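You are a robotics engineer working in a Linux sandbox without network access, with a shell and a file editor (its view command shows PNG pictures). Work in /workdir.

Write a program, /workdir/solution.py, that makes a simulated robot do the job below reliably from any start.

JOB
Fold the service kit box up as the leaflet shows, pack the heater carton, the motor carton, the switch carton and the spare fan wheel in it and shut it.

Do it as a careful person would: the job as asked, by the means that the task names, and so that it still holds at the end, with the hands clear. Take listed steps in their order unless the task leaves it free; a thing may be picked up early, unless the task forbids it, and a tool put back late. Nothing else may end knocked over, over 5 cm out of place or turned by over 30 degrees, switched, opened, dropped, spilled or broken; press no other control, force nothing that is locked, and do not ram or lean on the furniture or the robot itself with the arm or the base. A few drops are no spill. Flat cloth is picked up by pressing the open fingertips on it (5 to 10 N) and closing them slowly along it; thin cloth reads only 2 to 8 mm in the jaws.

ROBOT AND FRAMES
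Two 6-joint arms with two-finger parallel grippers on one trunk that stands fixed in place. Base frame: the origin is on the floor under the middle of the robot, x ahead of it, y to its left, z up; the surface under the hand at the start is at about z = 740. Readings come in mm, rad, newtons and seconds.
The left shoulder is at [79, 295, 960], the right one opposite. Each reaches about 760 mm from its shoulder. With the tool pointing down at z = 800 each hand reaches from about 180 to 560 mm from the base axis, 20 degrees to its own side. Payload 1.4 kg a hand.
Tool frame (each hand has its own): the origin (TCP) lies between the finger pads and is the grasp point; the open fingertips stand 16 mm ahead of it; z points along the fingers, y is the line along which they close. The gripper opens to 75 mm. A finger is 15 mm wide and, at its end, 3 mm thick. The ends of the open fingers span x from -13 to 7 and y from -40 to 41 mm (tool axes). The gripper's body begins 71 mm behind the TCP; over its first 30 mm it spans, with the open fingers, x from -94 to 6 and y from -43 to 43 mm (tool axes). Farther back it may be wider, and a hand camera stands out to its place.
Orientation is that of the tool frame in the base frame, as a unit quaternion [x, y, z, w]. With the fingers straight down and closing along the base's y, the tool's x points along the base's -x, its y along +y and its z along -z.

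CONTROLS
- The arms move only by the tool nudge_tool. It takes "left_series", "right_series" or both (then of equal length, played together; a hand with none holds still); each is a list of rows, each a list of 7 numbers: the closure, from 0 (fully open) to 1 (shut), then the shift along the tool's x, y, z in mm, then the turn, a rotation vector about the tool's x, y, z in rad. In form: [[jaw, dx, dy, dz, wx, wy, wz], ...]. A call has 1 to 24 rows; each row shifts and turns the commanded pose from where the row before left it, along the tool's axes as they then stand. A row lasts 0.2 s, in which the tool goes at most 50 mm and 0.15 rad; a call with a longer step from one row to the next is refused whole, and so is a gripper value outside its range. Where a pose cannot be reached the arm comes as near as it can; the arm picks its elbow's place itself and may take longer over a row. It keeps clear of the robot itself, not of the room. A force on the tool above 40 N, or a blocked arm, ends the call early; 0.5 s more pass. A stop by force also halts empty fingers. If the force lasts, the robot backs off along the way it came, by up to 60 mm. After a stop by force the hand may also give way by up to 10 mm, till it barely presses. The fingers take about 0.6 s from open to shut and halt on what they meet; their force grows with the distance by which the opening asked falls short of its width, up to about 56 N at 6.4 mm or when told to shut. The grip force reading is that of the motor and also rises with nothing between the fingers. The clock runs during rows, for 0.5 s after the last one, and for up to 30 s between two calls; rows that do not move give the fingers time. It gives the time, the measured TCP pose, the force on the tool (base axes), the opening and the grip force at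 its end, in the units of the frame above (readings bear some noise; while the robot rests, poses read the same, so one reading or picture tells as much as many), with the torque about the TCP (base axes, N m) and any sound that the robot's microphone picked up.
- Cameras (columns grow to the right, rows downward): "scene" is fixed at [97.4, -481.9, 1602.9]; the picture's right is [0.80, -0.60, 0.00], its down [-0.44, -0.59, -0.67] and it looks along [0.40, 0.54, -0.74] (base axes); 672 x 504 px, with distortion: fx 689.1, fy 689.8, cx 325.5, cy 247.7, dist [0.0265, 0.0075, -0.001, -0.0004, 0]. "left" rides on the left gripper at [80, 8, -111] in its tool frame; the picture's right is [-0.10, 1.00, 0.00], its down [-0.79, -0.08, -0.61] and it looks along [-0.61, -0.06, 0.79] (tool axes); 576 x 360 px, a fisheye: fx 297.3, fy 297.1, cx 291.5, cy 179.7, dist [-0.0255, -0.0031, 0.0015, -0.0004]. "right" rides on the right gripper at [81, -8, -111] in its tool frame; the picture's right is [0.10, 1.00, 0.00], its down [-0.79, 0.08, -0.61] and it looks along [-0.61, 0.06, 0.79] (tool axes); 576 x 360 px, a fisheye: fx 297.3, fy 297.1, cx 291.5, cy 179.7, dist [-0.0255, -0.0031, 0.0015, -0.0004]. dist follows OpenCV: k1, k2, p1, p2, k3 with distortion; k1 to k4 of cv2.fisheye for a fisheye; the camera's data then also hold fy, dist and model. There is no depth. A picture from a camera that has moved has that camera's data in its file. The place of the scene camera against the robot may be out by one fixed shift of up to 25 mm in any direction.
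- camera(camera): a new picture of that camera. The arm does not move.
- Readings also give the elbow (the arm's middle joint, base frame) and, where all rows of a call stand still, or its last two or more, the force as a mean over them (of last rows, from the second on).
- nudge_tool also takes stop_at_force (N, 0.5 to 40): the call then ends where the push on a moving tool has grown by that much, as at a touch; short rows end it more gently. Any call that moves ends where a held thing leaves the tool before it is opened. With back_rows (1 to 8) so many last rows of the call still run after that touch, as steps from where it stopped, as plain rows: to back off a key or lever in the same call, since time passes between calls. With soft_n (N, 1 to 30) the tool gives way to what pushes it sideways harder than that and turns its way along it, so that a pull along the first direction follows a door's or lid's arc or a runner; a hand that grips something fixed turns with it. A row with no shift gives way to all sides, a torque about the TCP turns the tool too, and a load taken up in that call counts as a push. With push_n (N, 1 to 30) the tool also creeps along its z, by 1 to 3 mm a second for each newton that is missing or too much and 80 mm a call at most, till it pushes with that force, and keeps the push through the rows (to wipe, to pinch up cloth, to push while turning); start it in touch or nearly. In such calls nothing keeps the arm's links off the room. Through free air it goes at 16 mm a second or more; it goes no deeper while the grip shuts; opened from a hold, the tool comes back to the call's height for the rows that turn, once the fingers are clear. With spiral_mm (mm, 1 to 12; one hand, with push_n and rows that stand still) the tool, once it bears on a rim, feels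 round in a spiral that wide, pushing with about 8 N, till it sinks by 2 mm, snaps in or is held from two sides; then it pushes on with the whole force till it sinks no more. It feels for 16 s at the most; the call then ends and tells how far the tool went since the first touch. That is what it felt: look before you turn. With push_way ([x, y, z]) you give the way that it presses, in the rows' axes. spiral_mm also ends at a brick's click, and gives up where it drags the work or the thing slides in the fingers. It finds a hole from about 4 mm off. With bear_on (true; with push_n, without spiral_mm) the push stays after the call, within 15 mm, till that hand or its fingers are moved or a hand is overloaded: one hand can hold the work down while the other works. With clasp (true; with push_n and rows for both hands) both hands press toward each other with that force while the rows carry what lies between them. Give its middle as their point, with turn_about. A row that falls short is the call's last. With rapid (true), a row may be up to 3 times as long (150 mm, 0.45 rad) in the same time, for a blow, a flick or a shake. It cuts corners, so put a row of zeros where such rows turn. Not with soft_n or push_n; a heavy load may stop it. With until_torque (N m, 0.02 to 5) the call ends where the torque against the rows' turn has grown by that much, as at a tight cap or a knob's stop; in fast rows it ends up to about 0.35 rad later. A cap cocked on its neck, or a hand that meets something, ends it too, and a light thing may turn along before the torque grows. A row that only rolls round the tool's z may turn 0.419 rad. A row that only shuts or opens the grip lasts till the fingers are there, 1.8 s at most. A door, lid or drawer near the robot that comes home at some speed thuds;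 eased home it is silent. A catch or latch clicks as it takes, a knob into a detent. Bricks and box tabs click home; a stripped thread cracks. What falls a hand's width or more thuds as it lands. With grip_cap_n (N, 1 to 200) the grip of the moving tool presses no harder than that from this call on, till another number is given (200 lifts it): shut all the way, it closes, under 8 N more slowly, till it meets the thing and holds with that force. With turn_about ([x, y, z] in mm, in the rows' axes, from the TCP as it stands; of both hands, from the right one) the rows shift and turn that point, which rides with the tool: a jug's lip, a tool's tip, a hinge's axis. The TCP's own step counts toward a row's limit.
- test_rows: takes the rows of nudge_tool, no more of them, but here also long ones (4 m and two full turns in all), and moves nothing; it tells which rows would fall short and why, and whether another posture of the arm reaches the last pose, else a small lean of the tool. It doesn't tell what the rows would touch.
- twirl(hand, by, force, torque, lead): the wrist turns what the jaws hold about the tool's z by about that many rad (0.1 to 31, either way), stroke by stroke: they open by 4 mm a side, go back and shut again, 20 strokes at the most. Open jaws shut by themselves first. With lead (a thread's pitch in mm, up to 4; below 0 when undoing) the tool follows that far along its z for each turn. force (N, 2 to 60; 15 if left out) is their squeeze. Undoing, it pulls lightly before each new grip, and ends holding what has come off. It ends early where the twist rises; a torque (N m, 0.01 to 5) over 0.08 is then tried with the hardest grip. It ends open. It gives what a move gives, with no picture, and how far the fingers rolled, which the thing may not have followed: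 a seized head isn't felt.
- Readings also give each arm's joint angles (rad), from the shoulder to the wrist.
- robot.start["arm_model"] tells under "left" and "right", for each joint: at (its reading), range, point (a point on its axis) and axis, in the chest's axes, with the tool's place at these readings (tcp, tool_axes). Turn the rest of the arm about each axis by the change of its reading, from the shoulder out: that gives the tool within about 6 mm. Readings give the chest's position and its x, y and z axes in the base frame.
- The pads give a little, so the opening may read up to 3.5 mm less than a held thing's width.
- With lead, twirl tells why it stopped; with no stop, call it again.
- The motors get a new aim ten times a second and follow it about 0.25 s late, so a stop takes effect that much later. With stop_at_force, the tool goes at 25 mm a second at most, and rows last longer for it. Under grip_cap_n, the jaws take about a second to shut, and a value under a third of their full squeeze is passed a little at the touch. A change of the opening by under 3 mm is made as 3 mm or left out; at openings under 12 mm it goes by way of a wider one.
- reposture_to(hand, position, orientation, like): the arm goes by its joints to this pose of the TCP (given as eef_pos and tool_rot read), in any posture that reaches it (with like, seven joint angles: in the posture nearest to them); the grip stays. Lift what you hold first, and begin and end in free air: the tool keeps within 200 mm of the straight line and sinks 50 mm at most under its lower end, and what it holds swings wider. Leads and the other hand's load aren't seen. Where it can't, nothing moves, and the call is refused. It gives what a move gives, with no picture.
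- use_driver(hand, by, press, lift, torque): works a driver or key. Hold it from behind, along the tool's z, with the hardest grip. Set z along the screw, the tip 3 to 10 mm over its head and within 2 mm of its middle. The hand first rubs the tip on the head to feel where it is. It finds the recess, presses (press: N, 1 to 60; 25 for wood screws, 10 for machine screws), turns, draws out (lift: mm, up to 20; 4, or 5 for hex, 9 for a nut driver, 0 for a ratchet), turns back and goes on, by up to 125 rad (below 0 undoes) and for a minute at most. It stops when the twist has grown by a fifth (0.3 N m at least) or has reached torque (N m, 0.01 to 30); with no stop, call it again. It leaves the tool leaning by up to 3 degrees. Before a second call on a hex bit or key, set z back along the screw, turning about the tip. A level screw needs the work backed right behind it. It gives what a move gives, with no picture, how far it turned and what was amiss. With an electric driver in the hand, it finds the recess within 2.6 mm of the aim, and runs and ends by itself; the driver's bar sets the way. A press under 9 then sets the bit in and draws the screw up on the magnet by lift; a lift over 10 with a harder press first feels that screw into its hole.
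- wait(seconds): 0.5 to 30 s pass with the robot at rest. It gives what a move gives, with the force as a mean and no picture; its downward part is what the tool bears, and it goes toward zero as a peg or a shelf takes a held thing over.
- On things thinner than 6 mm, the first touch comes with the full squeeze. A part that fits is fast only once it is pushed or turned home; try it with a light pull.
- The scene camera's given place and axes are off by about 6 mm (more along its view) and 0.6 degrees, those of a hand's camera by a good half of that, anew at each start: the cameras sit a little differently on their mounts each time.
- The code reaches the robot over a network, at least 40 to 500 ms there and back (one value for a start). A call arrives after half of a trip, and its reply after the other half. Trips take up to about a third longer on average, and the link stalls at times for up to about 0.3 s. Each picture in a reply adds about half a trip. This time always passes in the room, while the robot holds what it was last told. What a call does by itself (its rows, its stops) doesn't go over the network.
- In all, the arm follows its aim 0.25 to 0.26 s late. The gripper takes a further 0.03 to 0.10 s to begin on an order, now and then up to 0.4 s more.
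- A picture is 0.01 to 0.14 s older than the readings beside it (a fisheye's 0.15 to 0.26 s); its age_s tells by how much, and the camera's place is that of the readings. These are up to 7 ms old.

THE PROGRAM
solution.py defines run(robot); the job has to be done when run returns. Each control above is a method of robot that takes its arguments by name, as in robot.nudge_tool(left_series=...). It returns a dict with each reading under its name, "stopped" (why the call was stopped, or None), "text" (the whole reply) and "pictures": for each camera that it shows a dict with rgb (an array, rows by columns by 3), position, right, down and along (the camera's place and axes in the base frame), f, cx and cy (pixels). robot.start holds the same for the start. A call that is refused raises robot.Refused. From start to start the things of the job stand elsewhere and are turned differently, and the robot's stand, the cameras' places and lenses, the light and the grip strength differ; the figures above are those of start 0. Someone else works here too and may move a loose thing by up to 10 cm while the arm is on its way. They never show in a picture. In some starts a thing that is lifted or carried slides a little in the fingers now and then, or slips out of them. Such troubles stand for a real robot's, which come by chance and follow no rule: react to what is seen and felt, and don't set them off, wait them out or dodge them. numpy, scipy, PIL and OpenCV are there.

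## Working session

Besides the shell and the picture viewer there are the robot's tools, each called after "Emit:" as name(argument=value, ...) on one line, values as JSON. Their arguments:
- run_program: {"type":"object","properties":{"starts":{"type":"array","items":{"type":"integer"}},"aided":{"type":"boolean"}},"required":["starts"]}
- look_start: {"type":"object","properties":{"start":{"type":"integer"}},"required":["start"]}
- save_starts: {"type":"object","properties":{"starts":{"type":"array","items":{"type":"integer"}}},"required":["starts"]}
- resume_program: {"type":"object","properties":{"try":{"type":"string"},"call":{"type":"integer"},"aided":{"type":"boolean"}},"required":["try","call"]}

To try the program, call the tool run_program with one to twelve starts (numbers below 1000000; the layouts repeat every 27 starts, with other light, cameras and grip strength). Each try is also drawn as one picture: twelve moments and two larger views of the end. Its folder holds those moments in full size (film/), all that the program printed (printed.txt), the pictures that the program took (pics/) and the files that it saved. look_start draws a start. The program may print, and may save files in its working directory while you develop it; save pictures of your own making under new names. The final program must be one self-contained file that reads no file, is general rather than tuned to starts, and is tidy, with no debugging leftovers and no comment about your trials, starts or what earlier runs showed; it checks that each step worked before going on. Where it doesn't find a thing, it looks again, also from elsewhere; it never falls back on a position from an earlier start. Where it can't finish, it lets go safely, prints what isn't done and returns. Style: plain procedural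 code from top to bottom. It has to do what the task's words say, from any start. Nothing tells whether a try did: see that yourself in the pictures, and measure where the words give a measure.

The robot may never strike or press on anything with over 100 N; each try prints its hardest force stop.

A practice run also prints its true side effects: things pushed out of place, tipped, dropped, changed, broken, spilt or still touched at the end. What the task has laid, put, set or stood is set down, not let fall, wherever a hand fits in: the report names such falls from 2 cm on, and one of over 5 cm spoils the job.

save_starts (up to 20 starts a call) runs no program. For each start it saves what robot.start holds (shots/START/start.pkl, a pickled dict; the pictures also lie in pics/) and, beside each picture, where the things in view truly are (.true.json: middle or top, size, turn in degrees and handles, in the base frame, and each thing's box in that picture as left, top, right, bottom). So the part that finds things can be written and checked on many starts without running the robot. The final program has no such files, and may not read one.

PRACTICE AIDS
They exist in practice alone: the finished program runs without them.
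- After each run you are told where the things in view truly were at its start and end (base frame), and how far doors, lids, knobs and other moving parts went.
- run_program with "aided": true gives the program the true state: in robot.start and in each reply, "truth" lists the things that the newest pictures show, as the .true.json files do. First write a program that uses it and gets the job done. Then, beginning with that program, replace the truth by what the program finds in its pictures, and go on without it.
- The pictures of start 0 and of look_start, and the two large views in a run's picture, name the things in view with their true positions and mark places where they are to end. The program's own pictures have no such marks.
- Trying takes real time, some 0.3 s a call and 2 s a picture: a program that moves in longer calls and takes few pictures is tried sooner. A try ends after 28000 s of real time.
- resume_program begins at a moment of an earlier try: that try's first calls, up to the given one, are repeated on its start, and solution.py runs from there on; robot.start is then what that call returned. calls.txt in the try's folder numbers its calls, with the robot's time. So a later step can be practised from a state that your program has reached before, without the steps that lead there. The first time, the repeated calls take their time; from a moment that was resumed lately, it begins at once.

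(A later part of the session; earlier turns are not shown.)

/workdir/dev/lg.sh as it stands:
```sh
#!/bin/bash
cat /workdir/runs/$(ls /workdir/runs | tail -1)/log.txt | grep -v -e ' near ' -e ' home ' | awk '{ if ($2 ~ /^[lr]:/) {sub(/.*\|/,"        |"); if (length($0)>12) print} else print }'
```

Emit:
resume_program(try="075_start5", call=511, aided=true)

```text
start 5: the program crashed; ended at 4173 s after 1600 calls; force stops 0; side effects: none; picture: runs/077_start5/film.png
truly, at the start (base frame, mm): service kit box middle [423.0, 6.0, 741.0], turned 172.0 degrees; heater carton middle [442.0, 275.0, 753.0], turned 2.0 degrees; service kit box inside top [422.0, 4.0, 743.0], turned 172.0 degrees; motor carton middle [692.0, 149.0, 753.0], turned -20.0 degrees; switch carton middle [465.0, -357.0, 751.0], turned -180.0 degrees; spare fan wheel middle [513.0, -282.0, 748.0], turned -163.0 degrees; service kit box right side middle [312.0, 20.0, 741.0], turned to 0.0 degrees (shut 90.0, open 0.0); service kit box right front ear middle [325.0, 114.0, 741.0], turned to -0.0 degrees (shut 90.0, open 0.0); service kit box right lid wing middle [299.0, -165.0, 741.0], turned to 0.0 degrees (shut 90.0, open 0.0); service kit box right back ear middle [300.0, -72.0, 741.0], turned to 0.0 degrees (shut 90.0, open 0.0); service kit box lid middle [399.0, -175.0, 741.0], turned to -0.0 degrees (shut 90.0, open 0.0); service kit box back wall middle [410.0, -87.0, 741.0], turned to -0.0 degrees (shut 90.0, open 0.0); service kit box front wall middle [435.0, 99.0, 741.0], turned to -0.0 degrees (shut 90.0, open 0.0); service kit box wall top middle [439.0, 126.0, 741.0], turned to -0.0 degrees (shut 90.0, open 0.0); service kit box lid flap middle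 [388.0, -258.0, 741.0], turned to 0.0 degrees (shut 90.0, open 0.0); service kit box inner wall middle [442.0, 153.0, 741.0], turned to -0.0 degrees (shut 90.0, open 0.0)
truly, at the end (base frame, mm): 
truly, parts that move: service kit box right side turns from 90 (shut) to 0 (open) degrees: 0 at the start, 0 to 89.1 on the way, 89.1 at the end; service kit box right front ear turns from 90 (shut) to 0 (open) degrees: -0 at the start, -0 to 89.6 on the way, 89.6 at the end; service kit box right lid wing turns from 90 (shut) to 0 (open) degrees: 0 at the start, 0 to 60.9 on the way, 60.9 at the end; service kit box right back ear turns from 90 (shut) to 0 (open) degrees: 0 at the start, 0 to 92.8 on the way, 92.6 at the end; service kit box lid turns from 90 (shut) to 0 (open) degrees: -0 at the start, -0 to 18 on the way, 17.8 at the end; service kit box back wall turns from 90 (shut) to 0 (open) degrees: -0 at the start, -0 to 32.7 on the way, 30 at the end; service kit box front wall turns from 90 (shut) to 0 (open) degrees: -0 at the start, -0 to 89.4 on the way, 89.4 at the end; service kit box wall top turns from 90 (shut) to 0 (open) degrees: -0 at the start, -0 to 88.2 on the way, 88.2 at the end
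Traceback (most recent call last):
  File "solution.py", line 774, in run
    for n in ITEMS: pack(n)
                    ~~~~^^^
  File "solution.py", line 752, in pack
    if not opts: pack(name)
                 ~~~~^^^^^^
  File "solution.py", line 752, in pack
    if not opts: pack(name)
                 ~~~~^^^^^^
  File "solution.py", line 752, in pack
    if not opts: pack(name)
                 ~~~~^^^^^^
  File "solution.py", line 746, in pack
    t=S.truth[name]; pose=(t['centre'][0]+2,t['centre'][1]+.8,t['yaw']); opts=pack_options(name,pose); z=TABLE+3*bool(opts)
      ~~~~~~~^^^^^^
KeyError: 'motor carton'
```

```bash
cd /workdir; dev/lg.sh | grep -v -e ' over ' -e ' up '  -e ' hold ' -e '| err' -e resync -e ' close ' -e ' ease ' -e ' down ' -e ' put ' -e ' carry ' | sed 's/ o0 g4.//g' | cut -c1-170
```

```text
heater carton left 0.3 34
#516 grip l:[-260,83,4] e[-1,-2,-3] F[0,0,-1] o33 g13 |  
#517 lift l:[-261,81,89] e[0,-3,-8] F[0,-2,-2] o33 g13 |  
#522 free l:[-20,31,10] e[1,-3,1] F[1,0,0] o42 g0 |  
   -> (array([-22.,  31.,  16.]), -90.0)
motor carton left 0.02 32
#529 grip l:[-143,340,9] e[-1,-3,-3] F[0,2,-1] o32 g8 |  
#530 lift l:[-151,316,76] e[0,-5,-15] F[1,6,-2] o32 g8 |  
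#535 free l:[-248,122,11] e[-1,-3,-4] F[0,0,0] o40 g0 |  
   -> (array([-258.,  119.,   13.]), -60.0)
motor carton left 0.3 32
#542 grip l:[-257,117,4] e[1,-3,-3] F[0,1,-1] o32 g10 |  
#543 lift l:[-259,114,88] e[-1,-5,-9] F[0,2,-1] o32 g10 |  
#548 free l:[-258,115,6] e[0,-4,-3] F[0,0,0] o40 g0 |  
   -> (array([-259.,  118.,   13.]), -100.0)
motor carton left 0.3 32
#555 grip l:[-259,116,5] e[0,-3,-3] F[1,0,1] o32 g15 |  
#556 lift l:[-260,114,88] e[-1,-4,-9] F[0,5,-2] o32 g15 |  
#561 free l:[-258,115,7] e[0,-3,-2] F[0,-2,0] o40 g0 |  
   -> (array([-259.,  117.,   13.]), -139.0)
motor carton left 0.3 32
#568 grip l:[-258,115,4] e[1,-3,-3] F[-1,2,0] o32 g14 |  
#569 lift l:[-258,112,88] e[1,-4,-9] F[-1,2,-2] o32 g14 |  
#574 free l:[-258,114,5] e[1,-3,-4] F[0,1,-1] o40 g0 |  
   -> (array([-260.,  117.,   13.]), -179.0)
motor carton left 0.3 32
#581 grip l:[-260,115,4] e[1,-3,-3] F[0,-1,0] o32 g14 |  
#582 lift l:[-260,113,86] e[0,-4,-11] F[0,0,-1] o32 g15 |  
#587 free l:[-258,115,6] e[1,-3,-4] F[1,0,0] o40 g0 |  
   -> (array([-259.,  118.,   13.]), 141.0)
motor carton left 0.3 32
#594 grip l:[-259,116,5] e[0,-3,-4] F[1,2,1] o32 g11 |  
#595 lift l:[-259,114,87] e[0,-4,-10] F[0,2,-2] o32 g11 |  
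#600 free l:[-258,115,7] e[1,-4,-3] F[0,-1,0] o40 g0 |  
   -> (array([-258.,  117.,   13.]), 102.0)
motor carton left 0.3 32
#607 grip l:[-258,115,5] e[1,-3,-3] F[0,0,0] o32 g15 |  
#608 lift l:[-258,112,87] e[0,-5,-10] F[0,-1,-2] o32 g14 |  
#613 free l:[-258,115,7] e[2,-3,-4] F[-1,-1,1] o40 g0 |  
   -> (array([-258.,  117.,   13.]), 102.0)
motor carton left 0.3 32
#620 grip l:[-258,115,5] e[1,-2,-4] F[0,0,0] o32 g10 |  
#621 lift l:[-258,113,86] e[0,-4,-11] F[0,0,-2] o32 g9 |  
#626 free l:[-258,115,6] e[1,-2,-5] F[1,1,0] o40 g0 |  
   -> (array([-258.,  117.,   13.]), 102.0)
motor carton left 0.3 32
#633 grip l:[-258,115,4] e[0,-2,-5] F[0,0,1] o32 g11 |  
#634 lift l:[-258,113,85] e[0,-3,-12] F[0,-2,-2] o32 g11 |  
#639 free l:[-257,116,7] e[1,-1,-4] F[-1,-1,0] o40 g0 |  
   -> (array([-258.,  118.,   13.]), 102.0)
motor carton left 0.3 32
#646 grip l:[-257,116,4] e[2,-2,-5] F[-1,-1,-1] o32 g10 |  
#647 lift l:[-257,115,86] e[1,-3,-11] F[1,4,-2] o32 g10 |  
#652 free l:[-258,115,5] e[2,-2,-7] F[-1,-1,0] o40 g0 |  
   -> (array([-258.,  119.,   13.]), 102.0)
motor carton left 0.3 32
#659 grip l:[-258,116,3] e[2,-2,-6] F[0,0,0] o32 g14 |  
#660 lift l:[-257,115,85] e[1,-4,-12] F[0,0,-1] o32 g13 |  
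#665 free l:[-258,115,6] e[4,-2,-6] F[0,1,0] o40 g0 |  
   -> (array([-257.,  118.,   13.]), 102.0)
motor carton left 0.3 32
#672 grip l:[-256,115,3] e[2,-3,-7] F[0,-1,0] o32 g11 |  
#673 lift l:[-255,115,85] e[2,-3,-12] F[-2,-7,-2] o32 g12 |  
#678 free l:[-257,116,6] e[4,-1,-6] F[1,0,1] o40 g0 |  
   -> (array([-257.,  118.,   13.]), 102.0)
motor carton left 0.3 32
#685 grip l:[-256,116,4] e[3,-2,-6] F[0,1,1] o32 g17 |  
#686 lift l:[-257,115,85] e[0,-3,-12] F[0,3,-2] o32 g16 |  
#691 free l:[-257,115,7] e[4,-2,-6] F[1,0,0] o40 g0 |  
   -> (array([-258.,  117.,   13.]), 102.0)
motor carton left 0.3 32
#698 grip l:[-257,115,3] e[2,-1,-7] F[0,1,0] o32 g13 |  
#699 lift l:[-257,113,84] e[1,-3,-13] F[-1,-1,-2] o32 g13 |  
#704 free l:[-258,116,7] e[3,-1,-6] F[0,0,-1] o40 g0 |  
   -> (array([-258.,  118.,   13.]), 102.0)
motor carton left 0.3 32
#711 grip l:[-257,117,4] e[4,0,-7] F[1,2,1] o32 g11 |  
#712 lift l:[-256,116,84] e[2,-2,-13] F[-1,-2,-2] o32 g11 |  
#717 free l:[-258,115,6] e[4,0,-7] F[0,1,0] o40 g0 |  
   -> (array([-259.,  117.,   13.]), 102.0)
motor carton left 0.3 32
#724 grip l:[-258,116,3] e[4,0,-9] F[1,2,0] o32 g10 |  
#725 lift l:[-257,115,83] e[2,-1,-14] F[0,-1,-2] o32 g9 |  
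#730 free l:[-257,115,7] e[5,0,-7] F[0,-1,0] o40 g0 |  
   -> (array([-258.,  117.,   13.]), 102.0)
motor carton left 0.3 32
#737 grip l:[-257,116,4] e[4,1,-8] F[2,2,0] o32 g9 |  
#738 lift l:[-256,116,83] e[2,-1,-14] F[1,2,-2] o32 g9 |  
#743 free l:[-257,115,7] e[4,1,-8] F[0,0,0] o40 g0 |  
   -> (array([-259.,  118.,   13.]), 102.0)
motor carton left 0.3 32
#750 grip l:[-258,116,3] e[3,0,-9] F[0,1,0] o32 g11 |  
#751 lift l:[-257,116,82] e[2,-2,-15] F[-1,-5,-2] o32 g10 |  
#756 free l:[-257,116,7] e[5,2,-7] F[-1,1,0] o40 g0 |  
   -> (array([-258.,  118.,   13.]), 102.0)
motor carton left 0.3 32
#763 grip l:[-257,116,2] e[3,1,-10] F[0,1,0] o32 g10 |  
#764 lift l:[-256,118,82] e[2,0,-15] F[-1,-3,-2] o32 g10 |  
#769 free l:[-258,115,7] e[5,2,-8] F[0,1,0] o40 g0 |  
   -> (array([-259.,  117.,   13.]), 102.0)
motor carton left 0.3 32
#776 grip l:[-258,116,4] e[4,2,-9] F[-1,-1,0] o32 g10 |  
#777 lift l:[-258,118,82] e[1,1,-15] F[0,-4,-2] o32 g10 |  
#782 free l:[-257,117,7] e[4,4,-8] F[0,0,1] o40 g0 |  
   -> (array([-257.,  119.,   13.]), 102.0)
motor carton left 0.3 32
#789 grip l:[-255,118,3] e[4,3,-9] F[0,1,1] o32 g12 |  
#790 lift l:[-254,120,81] e[3,2,-16] F[0,-1,-3] o32 g12 |  
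#795 free l:[-258,116,7] e[5,3,-9] F[1,0,0] o40 g0 |  
   -> (array([-259.,  118.,   13.]), 102.0)
motor carton left 0.3 32
#802 grip l:[-257,118,4] e[5,3,-10] F[1,1,0] o32 g15 |  
#803 lift l:[-257,120,80] e[2,2,-17] F[1,4,-2] o32 g15 |  
#808 free l:[-258,115,7] e[5,3,-9] F[-1,0,0] o40 g0 |  
   -> (array([-259.,  117.,   13.]), 102.0)
motor carton left 0.3 32
#815 grip l:[-258,115,3] e[4,2,-10] F[0,-1,0] o32 g9 |  
#816 lift l:[-256,120,80] e[3,3,-17] F[-1,-2,-2] o32 g9 |  
#821 free l:[-257,116,6] e[6,4,-10] F[1,1,0] o40 g0 |  
   -> (array([-258.,  118.,   13.]), 102.0)
motor carton left 0.3 32
#828 grip l:[-257,116,3] e[4,3,-10] F[0,-2,0] o32 g15 |  
#829 lift l:[-255,120,79] e[3,2,-18] F[-1,-5,-2] o32 g14 |  
#834 free l:[-257,117,6] e[6,6,-11] F[0,1,-1] o40 g0 |  
   -> (array([-257.,  118.,   13.]), 102.0)
motor carton left 0.3 32
#841 grip l:[-255,117,3] e[6,5,-11] F[1,0,0] o32 g12 |  
#842 lift l:[-253,121,79] e[5,3,-18] F[-2,-6,-2] o32 g11 |  
#847 free l:[-258,116,7] e[6,6,-11] F[-1,0,0] o40 g0 |  
   -> (array([-260.,  118.,   13.]), 102.0)
motor carton left 0.3 32
#854 grip l:[-258,117,3] e[5,5,-11] F[0,-2,1] o32 g12 |  
#855 lift l:[-257,122,78] e[3,4,-19] F[-1,-3,-2] o32 g11 |  
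#860 free l:[-257,116,6] e[7,6,-11] F[1,1,0] o40 g0 |  
   -> (array([-258.,  117.,   13.]), 102.0)
motor carton left 0.3 32
#867 grip l:[-257,117,2] e[4,6,-12] F[1,-1,0] o32 g8 |  
#868 lift l:[-256,121,78] e[2,5,-19] F[-1,-2,-4] o32 g9 |  
#873 free l:[-257,115,6] e[5,6,-12] F[0,0,0] o40 g0 |  
   -> (array([-259.,  118.,   13.]), 102.0)
motor carton left 0.3 32
#880 grip l:[-258,118,2] e[5,7,-13] F[1,-1,0] o32 g15 |  
#881 lift l:[-256,123,77] e[3,5,-20] F[-1,-4,-3] o32 g14 |  
#886 free l:[-257,116,6] e[6,7,-13] F[0,-1,0] o40 g0 |  
   -> (array([-258.,  118.,   13.]), 102.0)
motor carton left 0.3 32
#893 grip l:[-256,118,2] e[5,7,-14] F[0,0,0] o32 g12 |  
#894 lift l:[-255,123,77] e[3,5,-21] F[0,1,-3] o32 g12 |  
#899 free l:[-258,116,6] e[6,8,-13] F[0,-1,1] o40 g0 |  
   -> (array([-260.,  118.,   13.]), 102.0)
motor carton left 0.3 32
#906 grip l:[-259,119,3] e[4,9,-13] F[0,0,0] o32 g11 |  
#907 lift l:[-257,124,77] e[3,6,-20] F[0,0,-2] o32 g11 |  
#912 free l:[-257,116,6] e[4,9,-14] F[0,0,0] o40 g0 |  
   -> (array([-258.,  118.,   13.]), 102.0)
motor carton left 0.3 32
#919 grip l:[-256,118,2] e[6,9,-14] F[0,0,0] o32 g14 |  
#920 lift l:[-254,125,75] e[4,7,-22] F[0,-1,-2] o32 g14 |  
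#925 free l:[-258,116,6] e[6,9,-15] F[1,0,0] o40 g0 |  
   -> (array([-260.,  117.,   13.]), 102.0)
motor carton left 0.3 32
#932 grip l:[-259,118,3] e[5,9,-15] F[0,0,0] o32 g11 |  
#933 lift l:[-257,124,74] e[3,7,-23] F[0,1,-2] o32 g11 |  
#938 free l:[-257,116,6] e[6,9,-16] F[0,-1,1] o40 g0 |  
   -> (array([-258.,  118.,   13.]), 102.0)
motor carton left 0.3 32
#945 grip l:[-256,119,2] e[6,9,-16] F[1,1,0] o32 g10 |  
#946 lift l:[-253,125,74] e[5,7,-23] F[0,-1,-2] o32 g10 |  
#951 free l:[-257,115,7] e[7,9,-15] F[0,0,0] o40 g0 |  
   -> (array([-259.,  117.,   13.]), 102.0)
motor carton left 0.3 32
#958 grip l:[-257,117,0] e[6,10,-18] F[1,0,0] o32 g8 |  
#959 lift l:[-255,124,72] e[4,7,-26] F[-1,-6,-2] o32 g8 |  
#964 free l:[-258,115,7] e[7,10,-17] F[0,0,0] o40 g0 |  
   -> (array([-259.,  117.,   13.]), 102.0)
motor carton left 0.3 32
#971 grip l:[-258,118,1] e[6,10,-18] F[0,0,1] o32 g15 |  
#972 lift l:[-257,125,71] e[2,8,-26] F[1,-1,-4] o32 g15 |  
#977 free l:[-257,116,6] e[6,10,-18] F[0,0,1] o40 g0 |  
   -> (array([-259.,  117.,   13.]), 102.0)
motor carton left 0.3 32
#984 grip l:[-257,116,-1] e[6,9,-21] F[1,1,1] o32 g14 |  
#985 lift l:[-254,125,71] e[5,9,-26] F[-1,-1,-2] o32 g15 |  
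#990 free l:[-258,115,5] e[8,10,-18] F[0,0,0] o40 g0 |  
   -> (array([-259.,  117.,   13.]), 103.0)
motor carton left 0.3 32
#997 grip l:[-258,115,0] e[7,8,-21] F[0,-2,0] o32 g12 |  
#998 lift l:[-254,126,71] e[5,9,-27] F[-1,-2,-2] o32 g12 |  
#1003 free l:[-258,117,6] e[8,12,-19] F[0,0,0] o40 g0 |  
   -> (array([-258.,  119.,   13.]), 103.0)
motor carton left 0.3 32
#1010 grip l:[-257,119,-1] e[7,10,-22] F[1,0,0] o32 g15 |  
#1011 lift l:[-255,128,70] e[3,10,-27] F[0,-1,-4] o32 g16 |  
#1016 free l:[-258,115,5] e[7,12,-21] F[0,1,1] o40 g0 |  
   -> (array([-260.,  117.,   13.]), 102.0)
motor carton left 0.3 32
#1023 grip l:[-258,117,-1] e[7,11,-22] F[1,1,0] o32 g9 |  
#1024 lift l:[-255,127,69] e[5,11,-28] F[-1,-4,-3] o32 g10 |  
#1029 free l:[-257,116,6] e[9,13,-21] F[0,0,0] o40 g0 |  
   -> (array([-258.,  118.,   13.]), 102.0)
motor carton left 0.3 32
#1036 grip l:[-253,120,23] e[11,15,9] F[1,-2,12]|  
#1037 lift l:[-252,130,72] e[6,12,-25] F[1,0,-1] o0 g0 |  
#1042 free l:[-256,126,22] e[10,26,3] F[2,2,9] o40 g0 |  
   -> (array([-266.,  135.,   13.]), 102.0)
motor carton left 0.3 32
#1049 grip l:[-264,136,-1] e[8,12,-23] F[0,2,0] o32 g10 |  
#1050 lift l:[-260,146,66] e[6,11,-31] F[-1,-1,-2] o32 g11 |  
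#1055 free l:[-259,115,6] e[8,13,-21] F[0,-1,0] o40 g0 |  
   -> (array([-261.,  117.,   13.]), 102.0)
motor carton left 0.3 32
#1062 grip l:[-257,120,22] e[10,15,9] F[2,-4,14] |  
#1063 lift l:[-255,130,68] e[6,13,-29] F[-1,-1,-1] |  
#1068 free l:[-257,116,8] e[7,18,-14] F[1,-1,2] o40 g0 |  
   -> (array([-264.,  110.,   16.]), 102.0)
motor carton left 0.3 32
#1075 grip l:[-262,110,-1] e[7,13,-25] F[1,1,0] o26 g12 |  
#1076 lift l:[-259,121,66] e[5,11,-31] F[-1,-4,-2] o26 g12 |  
#1081 free l:[-257,117,7] e[8,15,-23] F[0,0,0] o40 g0 |  
   -> (array([-259.,  118.,   16.]), 102.0)
motor carton left 0.3 32
#1088 grip l:[-257,118,-1] e[7,14,-25] F[0,0,0] o26 g10 |  
#1089 lift l:[-254,130,66] e[5,12,-31] F[-1,-7,-2] o26 g10 |  
#1094 free l:[-257,116,6] e[8,15,-25] F[1,0,0] o40 g0 |  
   -> (array([-260.,  119.,   16.]), 103.0)
motor carton left 0.3 32
#1101 grip l:[-258,121,0] e[8,15,-25] F[-1,0,0] o26 g9 |  
#1102 lift l:[-254,131,64] e[6,12,-33] F[-1,-6,-2] o26 g8 |  
#1107 free l:[-256,118,8] e[10,16,-24] F[1,0,0] o40 g0 |  
   -> (array([-259.,  119.,   16.]), 103.0)
motor carton left 0.3 32
#1114 grip l:[-257,119,-1] e[8,14,-26] F[0,0,0] o26 g9 |  
#1115 lift l:[-253,132,65] e[6,14,-32] F[-1,-1,-2] o26 g8 |  
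#1120 free l:[-257,117,6] e[8,16,-25] F[0,1,0] o40 g0 |  
   -> (array([-259.,  119.,   16.]), 103.0)
motor carton left 0.3 32
#1127 grip l:[-257,120,-1] e[8,14,-27] F[0,1,-1] o26 g16 |  
#1128 lift l:[-252,132,64] e[7,14,-33] F[0,5,-3] o26 g16 |  
#1133 free l:[-257,118,6] e[9,16,-27] F[0,1,0] o40 g0 |  
   -> (array([-258.,  122.,   16.]), 103.0)
motor carton left 0.3 32
#1140 grip l:[-256,124,-1] e[8,16,-27] F[0,0,0] o26 g13 |  
#1141 lift l:[-252,136,63] e[6,14,-34] F[-2,-1,-3] o26 g13 |  
#1146 free l:[-255,119,7] e[10,17,-26] F[1,0,1] o40 g0 |  
   -> (array([-258.,  121.,   16.]), 103.0)
motor carton left 0.3 32
#1153 grip l:[-253,127,28] e[12,21,18] F[3,-2,18] o0 g39 |  
#1154 lift l:[-251,136,67] e[8,15,-30] F[0,-3,-2] o0 g39 |  
#1159 free l:[-261,118,-1] e[8,25,-21] F[0,2,3] o40 g0 |  
   -> (array([-272.,  123.,   16.]), 99.0)
motor carton left 0.3 32
#1166 grip l:[-267,129,28] e[11,21,19] F[2,-5,18]|  
#1167 lift l:[-266,139,65] e[7,16,-32] F[1,-2,-1] o0 g0 |  
#1172 free l:[-256,124,26] e[9,33,6] F[1,-2,13] o40 g0 |  
   -> (array([-282.,  153.,   16.]), 99.0)
motor carton left 0.3 32
#1179 grip l:[-278,161,28] e[10,24,19] F[3,-4,17]|  
#1180 lift l:[-276,173,74] e[6,20,-23] F[-2,-9,1] o0 g0 |  
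#1185 free l:[-257,120,7] e[6,20,-25] F[0,0,0] o40 g0 |  
   -> (array([-288.,  173.,   16.]), 99.0)
motor carton left 0.3 32
#1192 grip l:[-284,183,28] e[9,26,20] F[1,-3,15] o0 g7 |  
#1193 lift l:[-283,192,70] e[6,19,-27] F[0,-4,-1] o0 g7 |  
#1198 free l:[-257,120,8] e[6,20,-24] F[0,0,0] o40 g0 |  
   -> (array([-294.,  194.,   16.]), 98.0)
motor carton left 0.28 32
#1205 grip l:[-287,205,27] e[10,27,17] F[-1,-2,13] o0 g30 |  
#1206 lift l:[-287,211,67] e[7,17,-30] F[1,-3,-1] o0 g30 |  
#1211 free l:[-257,120,7] e[8,19,-25] F[0,1,0] o40 g0 |  
   -> (array([-295.,  217.,   16.]), 99.0)
motor carton left 0.21 58
#1218 grip l:[-293,225,0] e[8,18,-30] F[0,0,0] o57 g14 |  
#1219 lift l:[-288,228,59] e[6,15,-38] F[0,-8,-2] o57 g16 |  
#1224 free l:[-256,121,4] e[6,18,-29] F[0,1,-1] o66 g0 |  
   -> (array([-261.,  116.,   16.]), 57.0)
motor carton left 0.3 32
#1231 grip l:[-262,123,27] e[4,23,17] F[-3,-2,17] |  
#1232 lift l:[-253,134,67] e[8,18,-30] F[1,5,-1] |  
#1237 free l:[-241,135,29] e[23,43,9] F[2,1,15] o40 g0 |  
   -> (array([-254.,  128.,   16.]), 58.0)
motor carton left 0.3 32
#1244 grip l:[-253,136,27] e[5,24,17] F[-3,-2,18]|  
#1245 lift l:[-247,148,70] e[7,20,-27] F[-1,-9,-1] o0 g0 |  
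#1250 free l:[-262,127,27] e[2,36,6] F[-2,4,14] o40 g0 |  
   -> (array([-232.,  146.,   16.]), 59.0)
motor carton left 0.3 32
#1257 grip l:[-230,157,27] e[6,28,17] F[-2,-2,16] o0 g7 |  
#1258 lift l:[-224,166,68] e[7,20,-29] F[0,-5,0] o0 g7 |  
#1263 free l:[-256,121,3] e[8,21,-28] F[-1,-2,0] o40 g0 |  
   -> (array([-219.,  162.,   16.]), 60.0)
motor carton left 0.3 32
#1270 grip l:[-216,173,27] e[8,27,17] F[-2,-4,15] o0 g9 |  
#1271 lift l:[-211,184,69] e[8,22,-29] F[-2,-6,-1] o0 g9 |  
#1276 free l:[-257,121,4] e[8,20,-28] F[0,-3,1] o40 g0 |  
   -> (array([-206.,  180.,   16.]), 61.0)
motor carton left 0.26 32
#1283 grip l:[-207,196,28] e[5,33,19] F[-1,-3,15] o0 g3 |  
#1284 lift l:[-200,201,68] e[6,21,-29] F[-1,-3,-1] o0 g0 |  
#1289 free l:[-255,123,5] e[10,22,-27] F[0,-1,1] o40 g0 |  
   -> (array([-198.,  201.,   16.]), 60.0)
motor carton left 0.25 32
#1296 grip l:[-203,227,30] e[9,40,20] F[1,-4,12] o0 g16 |  
#1297 lift l:[-190,221,69] e[5,22,-29] F[0,-2,-1] o0 g16 |  
#1302 free l:[-261,120,5] e[8,20,-29] F[1,-2,0] o40 g0 |  
   -> (array([-207.,  230.,   16.]), 61.0)
motor carton left 0.17 58
#1309 grip l:[-201,241,1] e[8,19,-32] F[-1,-2,0] o57 g10 |  
#1310 lift l:[-201,239,55] e[10,16,-40] F[1,6,-3] o57 g10 |  
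< truncated lines 309-313 >
...5,-2] o26 g15 |  
#1328 free l:[-263,120,2] e[8,22,-30] F[0,0,0] o40 g0 |  
   -> (array([-264.,  118.,   16.]), -20.0)
motor carton left 0.3 32
#1335 grip l:[-262,122,-1] e[8,22,-31] F[1,2,0] o26 g12 |  
#1336 lift l:[-258,139,60] e[6,21,-37] F[0,-7,-1] o26 g13 |  
#1341 free l:[-263,120,2] e[8,22,-31] F[-1,-3,0] o40 g0 |  
   -> (array([-267.,  117.,   16.]), -60.0)
motor carton left 0.3 32
#1348 grip l:[-255,124,28] e[18,25,19] F[3,-4,19] o0 g11 |  
#1349 lift l:[-258,139,68] e[9,22,-29] F[0,0,1] o0 g10 |  
#1354 free l:[-257,149,31] e[16,59,10] F[3,0,13] o40 g0 |  
   -> (array([-277.,  109.,   16.]), -63.0)
motor carton left 0.3 32
#1361 grip l:[-264,114,28] e[18,24,18] F[3,-4,21] |  
#1362 lift l:[-265,131,66] e[11,21,-32] F[0,-3,0] |  
#1367 free l:[-256,150,30] e[17,60,9] F[2,0,15] o40 g0 |  
   -> (array([-291.,  106.,   16.]), -65.0)
motor carton left 0.3 32
#1374 grip l:[-279,111,27] e[18,23,18] F[3,-4,21] o0 g7 |  
#1375 lift l:[-282,127,63] e[9,21,-34] F[-1,-5,0] o0 g0 |  
#1380 free l:[-263,120,1] e[8,21,-32] F[-1,-2,1] o40 g0 |  
   -> (array([-301.,  119.,   16.]), -64.0)
motor carton left 0.3 32
#1387 grip l:[-292,126,27] e[15,27,18] F[3,-3,20] o0 g34 |  
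#1388 lift l:[-294,141,69] e[8,23,-29] F[0,0,0] o0 g34 |  
#1393 free l:[-263,119,0] e[8,21,-33] F[1,-1,1] o40 g0 |  
   -> (array([-313.,  132.,   16.]), -63.0)
motor carton left 0.3 32
#1400 grip l:[-303,141,27] e[15,28,18] F[3,-4,20] |  
#1401 lift l:[-305,156,67] e[8,24,-30] F[0,-10,-1] |  
#1406 free l:[-263,121,-1] e[8,22,-34] F[0,1,0] o40 g0 |  
   -> (array([-323.,  145.,   16.]), -63.0)
motor carton left 0.3 32
#1413 grip l:[-315,155,27] e[13,29,18] F[3,-1,19] |  
#1414 lift l:[-317,168,65] e[7,23,-32] F[0,-4,-1] |  
#1419 free l:[-264,119,0] e[7,21,-33] F[1,-2,0] o40 g0 |  
   -> (array([-335.,  159.,   16.]), -63.0)
motor carton left 0.3 32
#1426 grip l:[-328,170,28] e[11,29,19] F[3,-2,18] o0 g2 |  
#1427 lift l:[-327,181,63] e[8,22,-34] F[0,-12,0] o0 g0 |  
#1432 free l:[-263,120,-1] e[7,22,-33] F[0,-1,0] o40 g0 |  
   -> (array([-346.,  174.,   16.]), -62.0)
motor carton left 0.25 32
#1439 grip l:[-336,189,28] e[6,29,17] F[1,-5,16] o0 g30 |  
#1440 lift l:[-340,194,64] e[9,22,-34] F[1,-5,-1] o0 g30 |  
#1445 free l:[-260,119,2] e[6,21,-33] F[0,-1,0] o40 g0 |  
   -> (array([-353.,  195.,   16.]), -62.0)
motor carton left 0.22 58
#1452 grip l:[-352,205,0] e[6,24,-33] F[0,0,0] o0 g0 |  
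#1453 lift l:[-346,212,58] e[5,21,-39] F[0,10,-1] o0 g0 |  
#1458 free l:[-263,124,0] e[6,21,-34] F[0,1,0] o66 g0 |  
   -> (array([-347.,  163.,   16.]), -29.0)
motor carton left 0.25 32
#1465 grip l:[-342,173,-1] e[7,22,-34] F[-1,2,1] o26 g16 |  
#1466 lift l:[-341,178,55] e[7,18,-43] F[1,-3,-2] o26 g16 |  
#1471 free l:[-259,122,1] e[6,20,-35] F[0,0,1] o40 g0 |  
   -> (array([-272.,  118.,   16.]), -69.0)
motor carton left 0.3 32
#1478 grip l:[-265,124,27] e[11,25,18] F[2,-6,20] o0 g6 |  
#1479 lift l:[-267,140,64] e[5,22,-33] F[0,-3,-1] o0 g5 |  
#1484 free l:[-257,150,30] e[12,61,8] F[2,0,15] o40 g0 |  
   -> (array([-285.,  116.,   16.]), -74.0)
motor carton left 0.3 32
#1491 grip l:[-281,124,27] e[8,27,18] F[3,-4,21] |  
#1492 lift l:[-281,138,64] e[5,22,-33] F[0,-3,0] |  
#1497 free l:[-269,152,31] e[0,63,10] F[-1,0,14] o40 g0 |  
   -> (array([-295.,  134.,   16.]), -74.0)
motor carton left 0.3 32
#1504 grip l:[-291,145,27] e[8,30,18] F[2,-2,19] o0 g25 |  
#1505 lift l:[-291,157,65] e[4,23,-32] F[0,-8,0] o0 g24 |  
#1510 free l:[-264,120,-1] e[3,23,-34] F[0,-2,2] o40 g0 |  
   -> (array([-305.,  153.,   16.]), -68.0)
motor carton left 0.3 32
#1517 grip l:[-300,164,27] e[9,29,18] F[2,-1,18] o0 g5 |  
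#1518 lift l:[-300,174,60] e[4,20,-37] F[0,-6,-1] o0 g2 |  
#1523 free l:[-263,119,0] e[5,22,-33] F[0,-2,0] o40 g0 |  
   -> (array([-316.,  171.,   16.]), -68.0)
motor carton left 0.25 32
#1530 grip l:[-307,186,28] e[4,31,17] F[-1,-4,17] o1 g4 |  
#1531 lift l:[-311,192,64] e[8,22,-34] F[1,-10,-1] o0 g0 |  
#1536 free l:[-259,121,0] e[7,22,-34] F[1,-2,0] o40 g0 |  
   -> (array([-320.,  189.,   16.]), -68.0)
motor carton left 0.25 32
#1543 grip l:[-311,207,28] e[4,33,17] F[0,-2,16] o0 g11 |  
#1544 lift l:[-315,209,61] e[8,21,-36] F[1,-12,0] o0 g10 |  
#1549 free l:[-260,120,1] e[6,20,-34] F[0,-1,0] o40 g0 |  
   -> (array([-325.,  212.,   16.]), -69.0)
motor carton left 0.25 32
#1556 grip l:[-312,234,27] e[9,39,14] F[-1,-4,11] o0 g19 |  
#1557 lift l:[-319,232,63] e[9,21,-35] F[2,-10,-1] o0 g19 |  
#1562 free l:[-260,119,1] e[6,22,-33] F[1,-2,1] o40 g0 |  
   -> (array([-326.,  242.,   16.]), -68.0)
motor carton left 0.17 58
#1569 grip l:[-327,256,1] e[6,28,-30] F[0,1,1] o0 g37 |  
#1570 lift l:[-317,256,53] e[6,20,-43] F[0,-2,-1] o0 g37 |  
#1575 free l:[-261,125,1] e[6,22,-33] F[0,-1,2] o66 g0 |  
   -> (array([-326.,  200.,   16.]), -40.0)
motor carton left 0.25 32
#1582 grip l:[-320,209,0] e[7,22,-33] F[0,1,1] o26 g15 |  
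#1583 lift l:[-321,216,56] e[7,20,-41] F[1,-11,-2] o26 g15 |  
#1588 free l:[-260,121,0] e[5,20,-35] F[1,-1,0] o40 g0 |  
   -> (array([-272.,  120.,   16.]), -80.0)
motor carton left 0.3 32
#1595 grip l:[-262,131,26] e[12,29,15] F[0,-6,20] o0 g5 |  
#1596 lift l:[-265,138,57] e[7,19,-40] F[-1,-3,-1] o0 g5 |  
#1601 free l:[-253,148,30] e[16,58,7] F[0,2,15] o40 g0 |  
   -> (array([-276.,  122.,   16.]), -81.0)
motor carton left 0.3 32
#1608 grip l:[-267,135,26] e[12,32,15] F[-1,-6,18]|  
#1609 lift l:[-269,143,58] e[7,21,-39] F[1,-2,-1] o0 g0 |  
#1614 free l:[-254,148,30] e[16,58,7] F[0,1,14] o40 g0 |  
   -> (array([-277.,  141.,   16.]), -82.0)
motor carton left 0.3 32
#1621 grip l:[-267,154,26] e[13,31,15] F[0,-9,18] |  
#1622 lift l:[-270,162,62] e[7,21,-35] F[1,-8,-1] |  
#1627 free l:[-263,118,0] e[7,19,-33] F[1,-1,0] o40 g0 |  
   -> (array([-275.,  174.,   16.]), -82.0)
motor carton left 0.3 32
#1634 grip l:[-266,188,26] e[12,31,16] F[0,-6,15] o0 g10 |  
#1635 lift l:[-267,194,60] e[8,20,-37] F[0,-8,-1] o0 g10 |  
#1640 free l:[-263,119,-1] e[7,20,-35] F[1,-2,0] o40 g0 |  
   -> (array([-275.,  197.,   16.]), -82.0)
motor carton left 0.25 32
#1647 grip l:[-261,215,27] e[9,36,14] F[-2,-4,13] o0 g14 |  
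#1648 lift l:[-270,217,62] e[9,22,-36] F[0,-3,0] o0 g14 |  
#1653 free l:[-259,118,-1] e[9,21,-34] F[0,-1,0] o40 g0 |  
   -> (array([-269.,  226.,   16.]), -82.0)
motor carton left 0.17 58
#1660 grip l:[-268,244,1] e[8,29,-31] F[1,-1,1] o57 g13 |  
#1661 lift l:[-262,234,48] e[6,15,-47] F[-1,0,-2] o57 g13 |  
#1666 free l:[-259,125,0] e[7,20,-36] F[0,0,0] o65 g0 |  
   -> (array([-273.,  104.,   16.]), -114.0)
motor carton left 0.3 32
#1673 grip l:[-271,110,26] e[6,25,16] F[-2,-4,22] o0 g6 |  
#1674 lift l:[-265,123,60] e[8,19,-37] F[0,0,-1] o0 g0 |  
#1679 free l:[-261,122,-1] e[10,25,-33] F[1,1,2] o40 g0 |  
   -> (array([-277.,   88.,   16.]), -105.0)
motor carton left 0.3 32
#1686 grip l:[-272,94,26] e[9,24,15] F[-2,-4,23] o0 g5 |  
#1687 lift l:[-269,107,56] e[8,19,-41] F[1,-3,-3]|  
#1692 free l:[-255,129,-1] e[16,30,-33] F[1,1,1] o40 g0 |  
   -> (array([-276.,   88.,   16.]), -103.0)
motor carton left 0.3 32
#1699 grip l:[-270,95,26] e[11,25,15] F[-2,-5,24] o0 g36 |  
#1700 lift l:[-268,107,56] e[8,19,-41] F[0,-2,-1] o0 g37 |  
#1705 free l:[-258,126,-1] e[13,28,-33] F[0,0,0] o40 g0 |  
   -> (array([-276.,   86.,   16.]), -96.0)
motor carton left 0.3 32
#1712 grip l:[-268,93,26] e[12,24,15] F[-3,-5,24] o0 g5 |  
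#1713 lift l:[-267,104,55] e[9,18,-43] F[0,0,-1] o0 g5 |  
#1718 free l:[-262,122,-2] e[10,24,-35] F[1,-1,1] o40 g0 |  
   -> (array([-277.,   83.,   16.]), -94.0)
motor carton left 0.3 32
#1725 grip l:[-269,89,26] e[13,24,15] F[-3,-5,25] |  
#1726 lift l:[-268,101,55] e[9,18,-42] F[0,-1,-3] |  
#1731 free l:[-262,124,-1] e[9,24,-35] F[1,0,1] o40 g0 |  
   -> (array([-276.,   84.,   16.]), -92.0)
motor carton left 0.3 32
#1738 grip l:[-267,89,25] e[14,22,15] F[-2,-5,25] o0 g17 |  
#1739 lift l:[-266,102,54] e[10,18,-43] F[0,-2,-2] o0 g18 |  
#1744 free l:[-256,131,-1] e[15,31,-35] F[1,2,1] o40 g0 |  
   -> (array([-275.,   84.,   16.]), -91.0)
motor carton left 0.3 32
#1751 grip l:[-265,90,25] e[14,24,15] F[-3,-5,25] o0 g6 |  
#1752 lift l:[-265,103,54] e[10,19,-43] F[0,-1,-1] o0 g0 |  
#1757 free l:[-259,128,-1] e[13,28,-35] F[0,1,0] o40 g0 |  
   -> (array([-273.,   85.,   16.]), -89.0)
motor carton left 0.3 32
#1764 grip l:[-262,91,26] e[16,24,15] F[-2,-6,26] o0 g5 |  
#1765 lift l:[-263,103,53] e[10,18,-44] F[-1,-2,-1] o0 g0 |  
#1770 free l:[-259,127,-1] e[12,27,-35] F[0,-1,1] o40 g0 |  
   -> (array([-272.,   84.,   16.]), -86.0)
motor carton left 0.3 32
#1777 grip l:[-259,90,25] e[18,24,14] F[-1,-7,26] o0 g37 |  
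#1778 lift l:[-262,101,53] e[10,18,-44] F[0,-1,-2] o0 g38 |  
#1783 free l:[-256,132,-1] e[15,30,-36] F[1,0,2] o40 g0 |  
   -> (array([-271.,   85.,   16.]), -83.0)
motor carton left 0.3 32
#1790 grip l:[-258,92,25] e[18,25,14] F[-2,-6,26] o5 g8 |  
#1791 lift l:[-260,101,52] e[11,17,-45] F[-1,-1,-1] o0 g18 |  
#1796 free l:[-257,128,-1] e[15,27,-35] F[1,0,1] o40 g0 |  
   -> (array([-268.,   82.,   16.]), -84.0)
motor carton left 0.3 32
#1803 grip l:[-256,86,25] e[17,21,14] F[-3,-5,28] o20 g13 |  
#1804 lift l:[-260,98,51] e[8,17,-46] F[0,-4,-1] o0 g35 |  
#1809 free l:[-259,126,-2] e[12,24,-36] F[0,-2,1] o40 g0 |  
   -> (array([-266.,   84.,   16.]), -84.0)
motor carton left 0.3 32
#1816 grip l:[-254,87,25] e[17,20,14] F[-3,-6,27] o22 g13 |  
#1817 lift l:[-255,100,52] e[11,17,-45] F[-1,-1,-2] o0 g0 |  
#1822 free l:[-256,133,-1] e[15,31,-36] F[0,0,2] o40 g0 |  
   -> (array([-264.,   85.,   16.]), -83.0)
motor carton left 0.3 32
#1829 grip l:[-251,88,25] e[18,20,14] F[-4,-6,28] o21 g14 |  
#1830 lift l:[-254,100,50] e[10,15,-47] F[0,-5,0] o0 g7 |  
#1835 free l:[-257,132,-2] e[15,29,-36] F[1,1,1] o40 g0 |  
   -> (array([-263.,   83.,   16.]), -80.0)
motor carton left 0.3 32
#1842 grip l:[-249,85,25] e[19,18,13] F[-3,-6,28] o23 g13 |  
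#1843 lift l:[-254,98,50] e[9,15,-47] F[1,-5,0] o3 g0 |  
#1848 free l:[-258,128,-1] e[14,25,-36] F[1,-2,1] o40 g0 |  
   -> (array([-261.,   82.,   16.]), -78.0)
motor carton left 0.3 32
#1855 grip l:[-254,85,-2] e[13,18,-34] F[0,-1,5] o26 g16 |  
#1856 lift l:[-251,96,46] e[10,14,-51] F[-1,-1,-1] o26 g16 |  
#1861 free l:[-261,126,-1] e[12,22,-36] F[-1,-2,3] o40 g0 |  
   -> (array([-269.,  120.,   16.]), -78.0)
motor carton left 0.3 32
#1868 grip l:[-261,122,27] e[16,18,17] F[4,-5,25] o4 g8 |  
#1869 lift l:[-260,137,54] e[9,17,-43] F[-1,-9,0] o0 g33 |  
#1874 free l:[-264,152,31] e[11,60,7] F[0,0,17] o40 g0 |  
   -> (array([-276.,  135.,   16.]), -76.0)
motor carton left 0.3 32
#1881 grip l:[-267,141,27] e[17,22,17] F[3,-7,23] |  
#1882 lift l:[-266,155,58] e[10,20,-39] F[-1,-7,1] |  
#1887 free l:[-262,131,-1] e[9,27,-36] F[0,1,3] o40 g0 |  
   -> (array([-290.,  167.,   16.]), -60.0)
motor carton left 0.25 32
#1894 grip l:[-277,177,-1] e[16,22,-35] F[1,2,3] o26 g16 |  
#1895 lift l:[-278,180,45] e[15,15,-53] F[0,-2,-2] o26 g16 |  
#1900 free l:[-255,124,0] e[13,23,-36] F[0,0,4] o40 g0 |  
   -> (array([-274.,  126.,   16.]), -101.0)
motor carton left 0.3 32
#1907 grip l:[-264,132,25] e[17,22,14] F[-2,-3,23] o0 g7 |  
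#1908 lift l:[-263,143,53] e[11,18,-44] F[-1,-2,0] o0 g6 |  
#1913 free l:[-245,145,30] e[29,53,6] F[1,1,18] o40 g0 |  
   -> (array([-272.,  141.,   16.]), -102.0)
motor carton left 0.3 32
#1920 grip l:[-264,147,26] e[15,22,15] F[-3,-5,22] o0 g8 |  
#1921 lift l:[-261,160,54] e[11,19,-43] F[0,-2,-1] o0 g8 |  
#1926 free l:[-255,127,-1] e[17,24,-36] F[1,-1,3] o40 g0 |  
   -> (array([-253.,  183.,   16.]), -101.0)
motor carton left 0.3 32
#1933 grip l:[-250,196,27] e[10,28,17] F[0,-6,20] o0 g39 |  
#1934 lift l:[-242,202,48] e[11,18,-49] F[1,11,-1] o0 g39 |  
#1939 free l:[-259,133,-1] e[12,32,-35] F[1,-1,3] o40 g0 |  
   -> (array([-251.,  208.,   16.]), -101.0)
motor carton left 0.22 58
#1946 grip l:[-246,229,-1] e[12,29,-36] F[0,-2,2] o57 g14 |  
#1947 lift l:[-243,221,42] e[9,16,-55] F[-2,-8,-2] o57 g14 |  
#1952 free l:[-259,125,-1] e[9,21,-36] F[0,-2,4] o66 g1 |  
   -> (array([-276.,  110.,   16.]), -141.0)
motor carton left 0.3 32
#1959 grip l:[-282,115,26] e[1,19,16] F[-3,-2,26] o12 g8 |  
#1960 lift l:[-268,130,54] e[8,20,-44] F[0,5,-1] o0 g36 |  
#1965 free l:[-243,134,29] e[30,43,6] F[3,-1,19] o40 g0 |  
   -> (array([-274.,  116.,   16.]), -141.0)
motor carton left 0.3 32
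#1972 grip l:[-283,121,26] e[-3,23,16] F[-5,-2,25] o6 g8 |  
#1973 lift l:[-269,136,55] e[5,20,-42] F[0,-7,1] o0 g17 |  
#1978 free l:[-244,132,29] e[29,42,6] F[3,1,20] o40 g0 |  
   -> (array([-269.,  122.,   16.]), -143.0)
motor carton left 0.3 32
#1985 grip l:[-279,127,26] e[-2,21,16] F[-4,-4,24] o6 g8 |  
#1986 lift l:[-264,141,52] e[6,19,-45] F[-1,-8,0] o0 g7 |  
#1991 free l:[-245,133,29] e[28,42,5] F[3,-1,20] o40 g0 |  
   -> (array([-264.,  129.,   16.]), -145.0)
motor carton left 0.3 32
#1998 grip l:[-264,139,-2] e[6,25,-34] F[0,2,6] o26 g11 |  
#1999 lift l:[-258,144,42] e[6,15,-55] F[1,2,-2] o26 g11 |  
#2004 free l:[-259,120,-2] e[11,17,-36] F[1,-3,4] o40 g0 |  
   -> (array([-262.,  109.,   16.]), 174.0)
motor carton left 0.3 32
#2011 grip l:[-260,128,-2] e[8,33,-34] F[0,0,4] o26 g9 |  
#2012 lift l:[-256,125,41] e[6,16,-56] F[-1,-1,-1] o26 g7 |  
#2017 free l:[-261,122,-1] e[9,19,-36] F[0,-2,4] o40 g0 |  
   -> (array([-276.,  106.,   16.]), 133.0)
motor carton left 0.3 32
#2024 grip l:[-264,117,-2] e[16,25,-35] F[2,3,6] o26 g15 |  
#2025 lift l:[-266,121,42] e[10,15,-55] F[0,-8,-1] o26 g15 |  
#2030 free l:[-261,122,-2] e[9,19,-37] F[0,-2,5] o40 g0 |  
   -> (array([-277.,  119.,   16.]), 93.0)
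motor carton left 0.3 32
#2037 grip l:[-274,122,26] e[9,17,16] F[4,-6,27] o0 g6 |  
#2038 lift l:[-269,135,48] e[9,16,-49] F[1,0,0]|  
#2043 free l:[-263,151,30] e[9,58,5] F[1,0,19] o40 g0 |  
   -> (array([-281.,  137.,   16.]), 93.0)
motor carton left 0.3 32
#2050 grip l:[-275,141,-2] e[13,17,-35] F[1,1,7] o26 g16 |  
#2051 lift l:[-273,150,39] e[8,14,-58] F[0,0,-2] o26 g16 |  
#2056 free l:[-261,126,-1] e[9,21,-37] F[0,-2,4] o40 g0 |  
   -> (array([-268.,  121.,   16.]), 92.0)
motor carton left 0.3 32
#2063 grip l:[-265,123,26] e[10,17,16] F[3,-6,27] o0 g7 |  
#2064 lift l:[-260,135,48] e[8,15,-49] F[0,-3,-1] o0 g0 |  
#2069 free l:[-262,149,30] e[11,56,4] F[3,-1,19] o40 g0 |  
   -> (array([-269.,  106.,   13.]), 93.0)
motor carton left 0.3 32
#2076 grip l:[-265,108,21] e[10,16,6] F[2,-6,26] |  
#2077 lift l:[-261,120,45] e[8,15,-52] F[0,-1,0] |  
#2082 free l:[-261,148,24] e[13,52,-5] F[2,-1,16] o40 g0 |  
   -> (array([-275.,  107.,   13.]), 91.0)
motor carton left 0.3 32
#2089 grip l:[-273,110,21] e[7,16,6] F[3,-6,25] o1 g6 |  
#2090 lift l:[-271,120,41] e[5,12,-56] F[0,0,-1] o0 g0 |  y0 tNone 
#2095 free l:[-263,148,24] e[8,52,-5] F[1,0,17] o40 g0 |  
   -> (array([-279.,  107.,   13.]), 89.0)
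motor carton left 0.3 32
#2102 grip l:[-278,111,21] e[6,17,6] F[2,-7,26] |  
#2103 lift l:[-274,120,42] e[5,13,-55] F[0,-1,0] |  
#2108 free l:[-262,149,24] e[8,54,-5] F[2,0,17] o40 g0 |  
   -> None
```

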